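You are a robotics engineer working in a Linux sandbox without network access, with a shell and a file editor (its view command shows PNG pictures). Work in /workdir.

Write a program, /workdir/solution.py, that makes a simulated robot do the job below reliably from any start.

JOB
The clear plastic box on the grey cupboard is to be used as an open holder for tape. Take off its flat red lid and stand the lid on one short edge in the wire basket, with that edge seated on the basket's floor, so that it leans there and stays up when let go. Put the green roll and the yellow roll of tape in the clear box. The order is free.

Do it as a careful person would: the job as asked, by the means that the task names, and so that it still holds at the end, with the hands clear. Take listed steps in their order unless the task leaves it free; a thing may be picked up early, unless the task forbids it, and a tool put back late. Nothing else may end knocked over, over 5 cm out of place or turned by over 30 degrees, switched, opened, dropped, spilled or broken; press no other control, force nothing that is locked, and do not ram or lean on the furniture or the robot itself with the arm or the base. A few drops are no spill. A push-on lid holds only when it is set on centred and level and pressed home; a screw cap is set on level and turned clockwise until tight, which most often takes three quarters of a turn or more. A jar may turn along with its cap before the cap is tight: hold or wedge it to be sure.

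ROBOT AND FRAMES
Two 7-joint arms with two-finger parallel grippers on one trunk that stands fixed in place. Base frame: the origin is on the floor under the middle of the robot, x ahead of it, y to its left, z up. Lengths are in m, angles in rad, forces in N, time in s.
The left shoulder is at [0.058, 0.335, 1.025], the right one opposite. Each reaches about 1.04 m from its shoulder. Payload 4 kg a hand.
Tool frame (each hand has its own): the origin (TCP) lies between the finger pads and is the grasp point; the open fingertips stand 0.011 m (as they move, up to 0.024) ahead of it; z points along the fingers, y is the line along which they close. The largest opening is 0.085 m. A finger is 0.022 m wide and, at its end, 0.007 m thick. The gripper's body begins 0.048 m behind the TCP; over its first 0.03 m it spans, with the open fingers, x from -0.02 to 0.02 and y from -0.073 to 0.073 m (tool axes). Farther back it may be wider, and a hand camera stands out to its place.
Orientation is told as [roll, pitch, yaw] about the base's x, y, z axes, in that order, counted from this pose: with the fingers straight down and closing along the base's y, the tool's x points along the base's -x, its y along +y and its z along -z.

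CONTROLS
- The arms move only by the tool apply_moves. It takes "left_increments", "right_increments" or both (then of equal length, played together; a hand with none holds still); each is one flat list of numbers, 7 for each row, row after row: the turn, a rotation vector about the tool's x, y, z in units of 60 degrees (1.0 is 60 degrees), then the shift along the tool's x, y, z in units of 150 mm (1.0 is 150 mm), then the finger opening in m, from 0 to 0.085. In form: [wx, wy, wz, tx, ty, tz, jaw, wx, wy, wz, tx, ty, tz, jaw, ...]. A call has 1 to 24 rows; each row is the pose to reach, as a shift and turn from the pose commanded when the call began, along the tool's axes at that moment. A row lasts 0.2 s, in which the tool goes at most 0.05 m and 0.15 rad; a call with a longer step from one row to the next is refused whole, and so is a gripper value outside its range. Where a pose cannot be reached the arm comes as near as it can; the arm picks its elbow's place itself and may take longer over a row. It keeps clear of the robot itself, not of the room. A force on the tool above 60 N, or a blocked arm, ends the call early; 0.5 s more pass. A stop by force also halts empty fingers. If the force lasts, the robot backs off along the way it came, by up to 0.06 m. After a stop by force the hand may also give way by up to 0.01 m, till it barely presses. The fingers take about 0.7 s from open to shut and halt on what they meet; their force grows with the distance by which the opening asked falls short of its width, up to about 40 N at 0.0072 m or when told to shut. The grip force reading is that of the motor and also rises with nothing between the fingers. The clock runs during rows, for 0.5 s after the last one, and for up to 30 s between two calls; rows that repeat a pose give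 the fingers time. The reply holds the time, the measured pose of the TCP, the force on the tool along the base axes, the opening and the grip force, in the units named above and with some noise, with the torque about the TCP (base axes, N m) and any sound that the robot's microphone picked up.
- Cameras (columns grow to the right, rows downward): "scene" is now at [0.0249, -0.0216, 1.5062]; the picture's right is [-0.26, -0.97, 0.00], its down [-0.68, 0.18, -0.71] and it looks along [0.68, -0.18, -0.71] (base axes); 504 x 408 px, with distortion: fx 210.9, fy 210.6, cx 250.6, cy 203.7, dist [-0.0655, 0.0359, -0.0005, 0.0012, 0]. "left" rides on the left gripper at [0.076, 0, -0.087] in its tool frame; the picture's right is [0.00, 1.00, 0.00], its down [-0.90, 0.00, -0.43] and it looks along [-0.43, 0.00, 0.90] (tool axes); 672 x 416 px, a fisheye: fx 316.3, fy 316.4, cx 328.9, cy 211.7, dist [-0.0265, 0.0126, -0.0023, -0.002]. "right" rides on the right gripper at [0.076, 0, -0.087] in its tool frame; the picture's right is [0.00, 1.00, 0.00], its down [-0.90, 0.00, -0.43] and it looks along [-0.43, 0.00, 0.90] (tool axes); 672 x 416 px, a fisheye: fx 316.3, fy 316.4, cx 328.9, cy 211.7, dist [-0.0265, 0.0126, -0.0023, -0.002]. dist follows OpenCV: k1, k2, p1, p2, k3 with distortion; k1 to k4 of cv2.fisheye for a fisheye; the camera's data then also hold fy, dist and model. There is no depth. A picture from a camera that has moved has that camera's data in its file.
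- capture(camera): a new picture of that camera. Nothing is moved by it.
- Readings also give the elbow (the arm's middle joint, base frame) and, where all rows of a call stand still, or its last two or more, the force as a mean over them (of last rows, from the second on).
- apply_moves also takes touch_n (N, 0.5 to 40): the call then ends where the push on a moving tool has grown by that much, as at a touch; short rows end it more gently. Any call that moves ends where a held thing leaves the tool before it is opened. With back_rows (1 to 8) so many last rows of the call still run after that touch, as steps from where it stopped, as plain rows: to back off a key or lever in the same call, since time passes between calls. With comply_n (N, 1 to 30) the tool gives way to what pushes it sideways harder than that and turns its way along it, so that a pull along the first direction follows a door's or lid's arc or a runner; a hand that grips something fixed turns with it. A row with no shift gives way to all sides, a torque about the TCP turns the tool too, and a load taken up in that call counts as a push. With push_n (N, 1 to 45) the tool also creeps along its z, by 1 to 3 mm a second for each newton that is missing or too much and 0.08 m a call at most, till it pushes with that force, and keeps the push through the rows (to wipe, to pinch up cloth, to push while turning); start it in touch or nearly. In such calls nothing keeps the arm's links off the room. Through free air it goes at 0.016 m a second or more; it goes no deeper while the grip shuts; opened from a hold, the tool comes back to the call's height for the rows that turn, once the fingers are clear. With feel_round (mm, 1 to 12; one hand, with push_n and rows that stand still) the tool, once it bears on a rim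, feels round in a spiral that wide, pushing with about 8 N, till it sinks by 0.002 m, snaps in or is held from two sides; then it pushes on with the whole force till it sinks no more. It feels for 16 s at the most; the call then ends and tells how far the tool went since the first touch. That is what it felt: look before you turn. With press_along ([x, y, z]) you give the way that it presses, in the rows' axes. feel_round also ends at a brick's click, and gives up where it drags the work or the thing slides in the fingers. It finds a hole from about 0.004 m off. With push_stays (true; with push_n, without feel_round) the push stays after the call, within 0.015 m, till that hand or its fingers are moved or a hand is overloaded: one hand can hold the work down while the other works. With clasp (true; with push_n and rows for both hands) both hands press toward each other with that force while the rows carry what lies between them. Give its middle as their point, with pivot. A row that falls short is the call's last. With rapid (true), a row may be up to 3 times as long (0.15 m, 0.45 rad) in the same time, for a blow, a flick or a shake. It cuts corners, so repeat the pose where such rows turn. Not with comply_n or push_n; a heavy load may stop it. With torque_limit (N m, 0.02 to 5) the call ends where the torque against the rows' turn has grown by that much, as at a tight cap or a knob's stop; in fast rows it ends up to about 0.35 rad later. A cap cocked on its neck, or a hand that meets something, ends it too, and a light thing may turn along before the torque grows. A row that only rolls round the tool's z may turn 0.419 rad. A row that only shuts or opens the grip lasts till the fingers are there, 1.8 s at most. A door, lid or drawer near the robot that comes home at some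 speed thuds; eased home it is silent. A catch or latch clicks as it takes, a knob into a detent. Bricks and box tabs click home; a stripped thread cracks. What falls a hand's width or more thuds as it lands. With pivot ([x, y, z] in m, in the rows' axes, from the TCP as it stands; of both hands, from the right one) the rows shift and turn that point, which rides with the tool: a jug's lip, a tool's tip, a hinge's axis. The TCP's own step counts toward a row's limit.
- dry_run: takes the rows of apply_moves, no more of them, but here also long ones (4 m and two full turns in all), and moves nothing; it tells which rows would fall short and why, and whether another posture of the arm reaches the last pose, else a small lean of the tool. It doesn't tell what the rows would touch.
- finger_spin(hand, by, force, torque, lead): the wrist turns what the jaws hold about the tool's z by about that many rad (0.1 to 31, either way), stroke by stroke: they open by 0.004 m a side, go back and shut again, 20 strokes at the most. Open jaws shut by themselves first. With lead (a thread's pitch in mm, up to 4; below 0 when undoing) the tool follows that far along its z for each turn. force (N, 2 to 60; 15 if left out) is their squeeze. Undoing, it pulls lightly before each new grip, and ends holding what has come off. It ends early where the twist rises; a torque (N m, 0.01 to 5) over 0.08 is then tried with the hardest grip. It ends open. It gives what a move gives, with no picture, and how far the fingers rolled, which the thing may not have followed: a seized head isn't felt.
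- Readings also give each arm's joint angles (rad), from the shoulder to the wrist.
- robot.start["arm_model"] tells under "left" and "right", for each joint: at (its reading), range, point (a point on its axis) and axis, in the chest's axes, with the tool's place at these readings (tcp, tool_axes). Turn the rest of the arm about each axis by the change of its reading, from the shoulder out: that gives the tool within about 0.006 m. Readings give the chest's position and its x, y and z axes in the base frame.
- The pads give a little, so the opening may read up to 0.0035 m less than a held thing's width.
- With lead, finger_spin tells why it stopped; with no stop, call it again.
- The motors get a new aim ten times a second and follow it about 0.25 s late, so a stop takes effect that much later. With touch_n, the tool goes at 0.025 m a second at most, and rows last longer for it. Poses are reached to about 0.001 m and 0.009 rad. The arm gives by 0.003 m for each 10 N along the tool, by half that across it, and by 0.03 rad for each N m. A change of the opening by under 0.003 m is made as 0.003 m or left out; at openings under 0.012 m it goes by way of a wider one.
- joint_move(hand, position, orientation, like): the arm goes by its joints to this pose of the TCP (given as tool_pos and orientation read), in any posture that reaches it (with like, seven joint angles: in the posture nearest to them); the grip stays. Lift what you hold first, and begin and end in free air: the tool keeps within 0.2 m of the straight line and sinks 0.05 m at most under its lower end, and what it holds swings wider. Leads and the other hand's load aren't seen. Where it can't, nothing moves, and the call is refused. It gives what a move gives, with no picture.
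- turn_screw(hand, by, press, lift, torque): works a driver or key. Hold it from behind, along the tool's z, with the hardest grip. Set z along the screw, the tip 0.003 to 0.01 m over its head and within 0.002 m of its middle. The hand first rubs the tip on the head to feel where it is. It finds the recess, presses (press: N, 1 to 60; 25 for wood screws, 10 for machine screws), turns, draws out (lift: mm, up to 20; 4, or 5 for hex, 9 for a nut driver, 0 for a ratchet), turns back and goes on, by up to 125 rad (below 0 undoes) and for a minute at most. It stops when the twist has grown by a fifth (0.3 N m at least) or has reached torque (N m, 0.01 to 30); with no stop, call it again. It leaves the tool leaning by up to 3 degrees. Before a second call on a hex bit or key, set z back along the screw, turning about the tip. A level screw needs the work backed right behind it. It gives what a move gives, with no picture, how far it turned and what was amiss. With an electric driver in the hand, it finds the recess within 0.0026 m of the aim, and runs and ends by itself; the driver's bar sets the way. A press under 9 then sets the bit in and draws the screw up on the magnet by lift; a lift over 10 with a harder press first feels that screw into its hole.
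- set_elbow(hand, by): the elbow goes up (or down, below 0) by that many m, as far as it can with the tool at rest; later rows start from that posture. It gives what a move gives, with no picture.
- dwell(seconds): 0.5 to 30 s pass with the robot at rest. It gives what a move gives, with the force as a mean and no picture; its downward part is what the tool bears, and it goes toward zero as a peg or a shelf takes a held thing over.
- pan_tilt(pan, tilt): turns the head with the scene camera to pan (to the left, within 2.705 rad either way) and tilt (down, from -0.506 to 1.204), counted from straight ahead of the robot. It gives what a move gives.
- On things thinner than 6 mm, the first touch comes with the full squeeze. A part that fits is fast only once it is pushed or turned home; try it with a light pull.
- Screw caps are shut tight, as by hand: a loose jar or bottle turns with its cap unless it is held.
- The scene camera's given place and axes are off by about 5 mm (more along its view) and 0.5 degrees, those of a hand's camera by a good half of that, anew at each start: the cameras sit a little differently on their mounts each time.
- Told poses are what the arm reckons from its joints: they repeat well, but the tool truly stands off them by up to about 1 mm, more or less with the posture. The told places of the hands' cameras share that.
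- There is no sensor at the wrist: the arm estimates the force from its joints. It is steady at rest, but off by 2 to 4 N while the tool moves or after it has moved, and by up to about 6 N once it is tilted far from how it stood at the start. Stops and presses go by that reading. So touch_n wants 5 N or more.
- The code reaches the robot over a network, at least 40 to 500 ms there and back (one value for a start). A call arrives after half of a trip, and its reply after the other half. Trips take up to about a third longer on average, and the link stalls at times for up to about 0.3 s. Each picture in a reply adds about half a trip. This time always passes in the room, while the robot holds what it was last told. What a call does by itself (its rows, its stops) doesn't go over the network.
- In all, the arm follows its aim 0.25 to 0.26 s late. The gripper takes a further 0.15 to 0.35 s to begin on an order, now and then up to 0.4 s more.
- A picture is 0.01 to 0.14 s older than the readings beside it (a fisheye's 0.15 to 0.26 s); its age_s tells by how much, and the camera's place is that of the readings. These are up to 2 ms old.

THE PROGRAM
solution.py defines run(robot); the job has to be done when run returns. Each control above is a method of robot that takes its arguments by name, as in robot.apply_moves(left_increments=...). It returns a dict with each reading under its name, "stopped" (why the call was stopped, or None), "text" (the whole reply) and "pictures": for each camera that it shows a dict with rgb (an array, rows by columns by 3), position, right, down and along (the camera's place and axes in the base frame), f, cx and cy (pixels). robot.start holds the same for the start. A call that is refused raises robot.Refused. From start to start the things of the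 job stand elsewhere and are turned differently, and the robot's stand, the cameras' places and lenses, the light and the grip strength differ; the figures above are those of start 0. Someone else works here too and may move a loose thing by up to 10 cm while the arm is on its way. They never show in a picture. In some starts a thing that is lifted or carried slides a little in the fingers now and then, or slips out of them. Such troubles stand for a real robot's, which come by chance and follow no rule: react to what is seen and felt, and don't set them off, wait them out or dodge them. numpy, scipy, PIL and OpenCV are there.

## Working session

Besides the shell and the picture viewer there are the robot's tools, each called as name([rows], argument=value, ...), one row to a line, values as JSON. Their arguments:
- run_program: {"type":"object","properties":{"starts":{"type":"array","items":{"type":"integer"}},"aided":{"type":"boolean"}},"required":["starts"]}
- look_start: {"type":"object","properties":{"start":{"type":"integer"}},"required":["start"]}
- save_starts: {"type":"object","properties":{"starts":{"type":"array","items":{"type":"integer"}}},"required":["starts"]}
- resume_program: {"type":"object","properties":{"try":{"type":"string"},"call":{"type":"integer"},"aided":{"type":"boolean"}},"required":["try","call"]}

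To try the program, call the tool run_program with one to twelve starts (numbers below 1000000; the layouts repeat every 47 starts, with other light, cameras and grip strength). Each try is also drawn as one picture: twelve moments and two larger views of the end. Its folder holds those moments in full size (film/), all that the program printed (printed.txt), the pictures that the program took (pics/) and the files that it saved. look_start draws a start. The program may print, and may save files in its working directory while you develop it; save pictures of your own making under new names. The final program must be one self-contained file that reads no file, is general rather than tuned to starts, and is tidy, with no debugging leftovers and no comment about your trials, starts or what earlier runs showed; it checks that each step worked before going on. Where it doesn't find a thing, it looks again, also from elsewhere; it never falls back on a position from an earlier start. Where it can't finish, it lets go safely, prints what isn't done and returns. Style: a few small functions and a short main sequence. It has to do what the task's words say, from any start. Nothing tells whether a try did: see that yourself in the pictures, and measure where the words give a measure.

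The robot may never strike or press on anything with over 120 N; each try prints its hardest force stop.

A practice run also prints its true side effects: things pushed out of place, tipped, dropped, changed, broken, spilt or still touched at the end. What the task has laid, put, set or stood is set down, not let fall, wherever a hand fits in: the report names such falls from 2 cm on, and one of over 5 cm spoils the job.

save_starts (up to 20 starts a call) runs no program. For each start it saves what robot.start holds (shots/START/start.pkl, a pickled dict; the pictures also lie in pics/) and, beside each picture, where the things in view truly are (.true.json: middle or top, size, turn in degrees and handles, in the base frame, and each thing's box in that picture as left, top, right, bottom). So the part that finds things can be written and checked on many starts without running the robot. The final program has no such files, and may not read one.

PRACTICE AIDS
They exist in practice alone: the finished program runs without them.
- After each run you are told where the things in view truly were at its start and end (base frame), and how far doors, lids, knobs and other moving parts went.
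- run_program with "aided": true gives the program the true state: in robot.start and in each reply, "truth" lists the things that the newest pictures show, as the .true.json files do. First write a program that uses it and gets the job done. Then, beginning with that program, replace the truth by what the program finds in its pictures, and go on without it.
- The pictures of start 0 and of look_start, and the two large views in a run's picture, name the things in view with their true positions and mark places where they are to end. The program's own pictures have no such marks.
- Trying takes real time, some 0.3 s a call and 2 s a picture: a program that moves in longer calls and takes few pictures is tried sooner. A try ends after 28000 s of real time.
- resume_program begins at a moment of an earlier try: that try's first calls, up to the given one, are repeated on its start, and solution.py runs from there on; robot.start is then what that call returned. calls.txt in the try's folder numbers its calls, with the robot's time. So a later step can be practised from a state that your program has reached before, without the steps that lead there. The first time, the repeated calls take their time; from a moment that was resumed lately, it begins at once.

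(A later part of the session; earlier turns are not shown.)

View /workdir/ends.png

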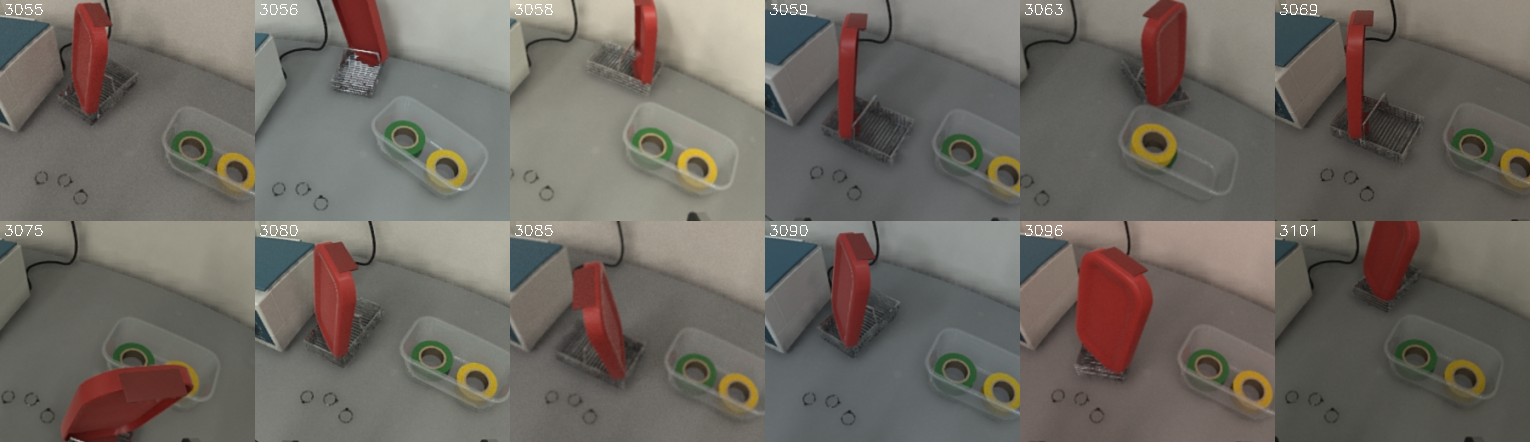

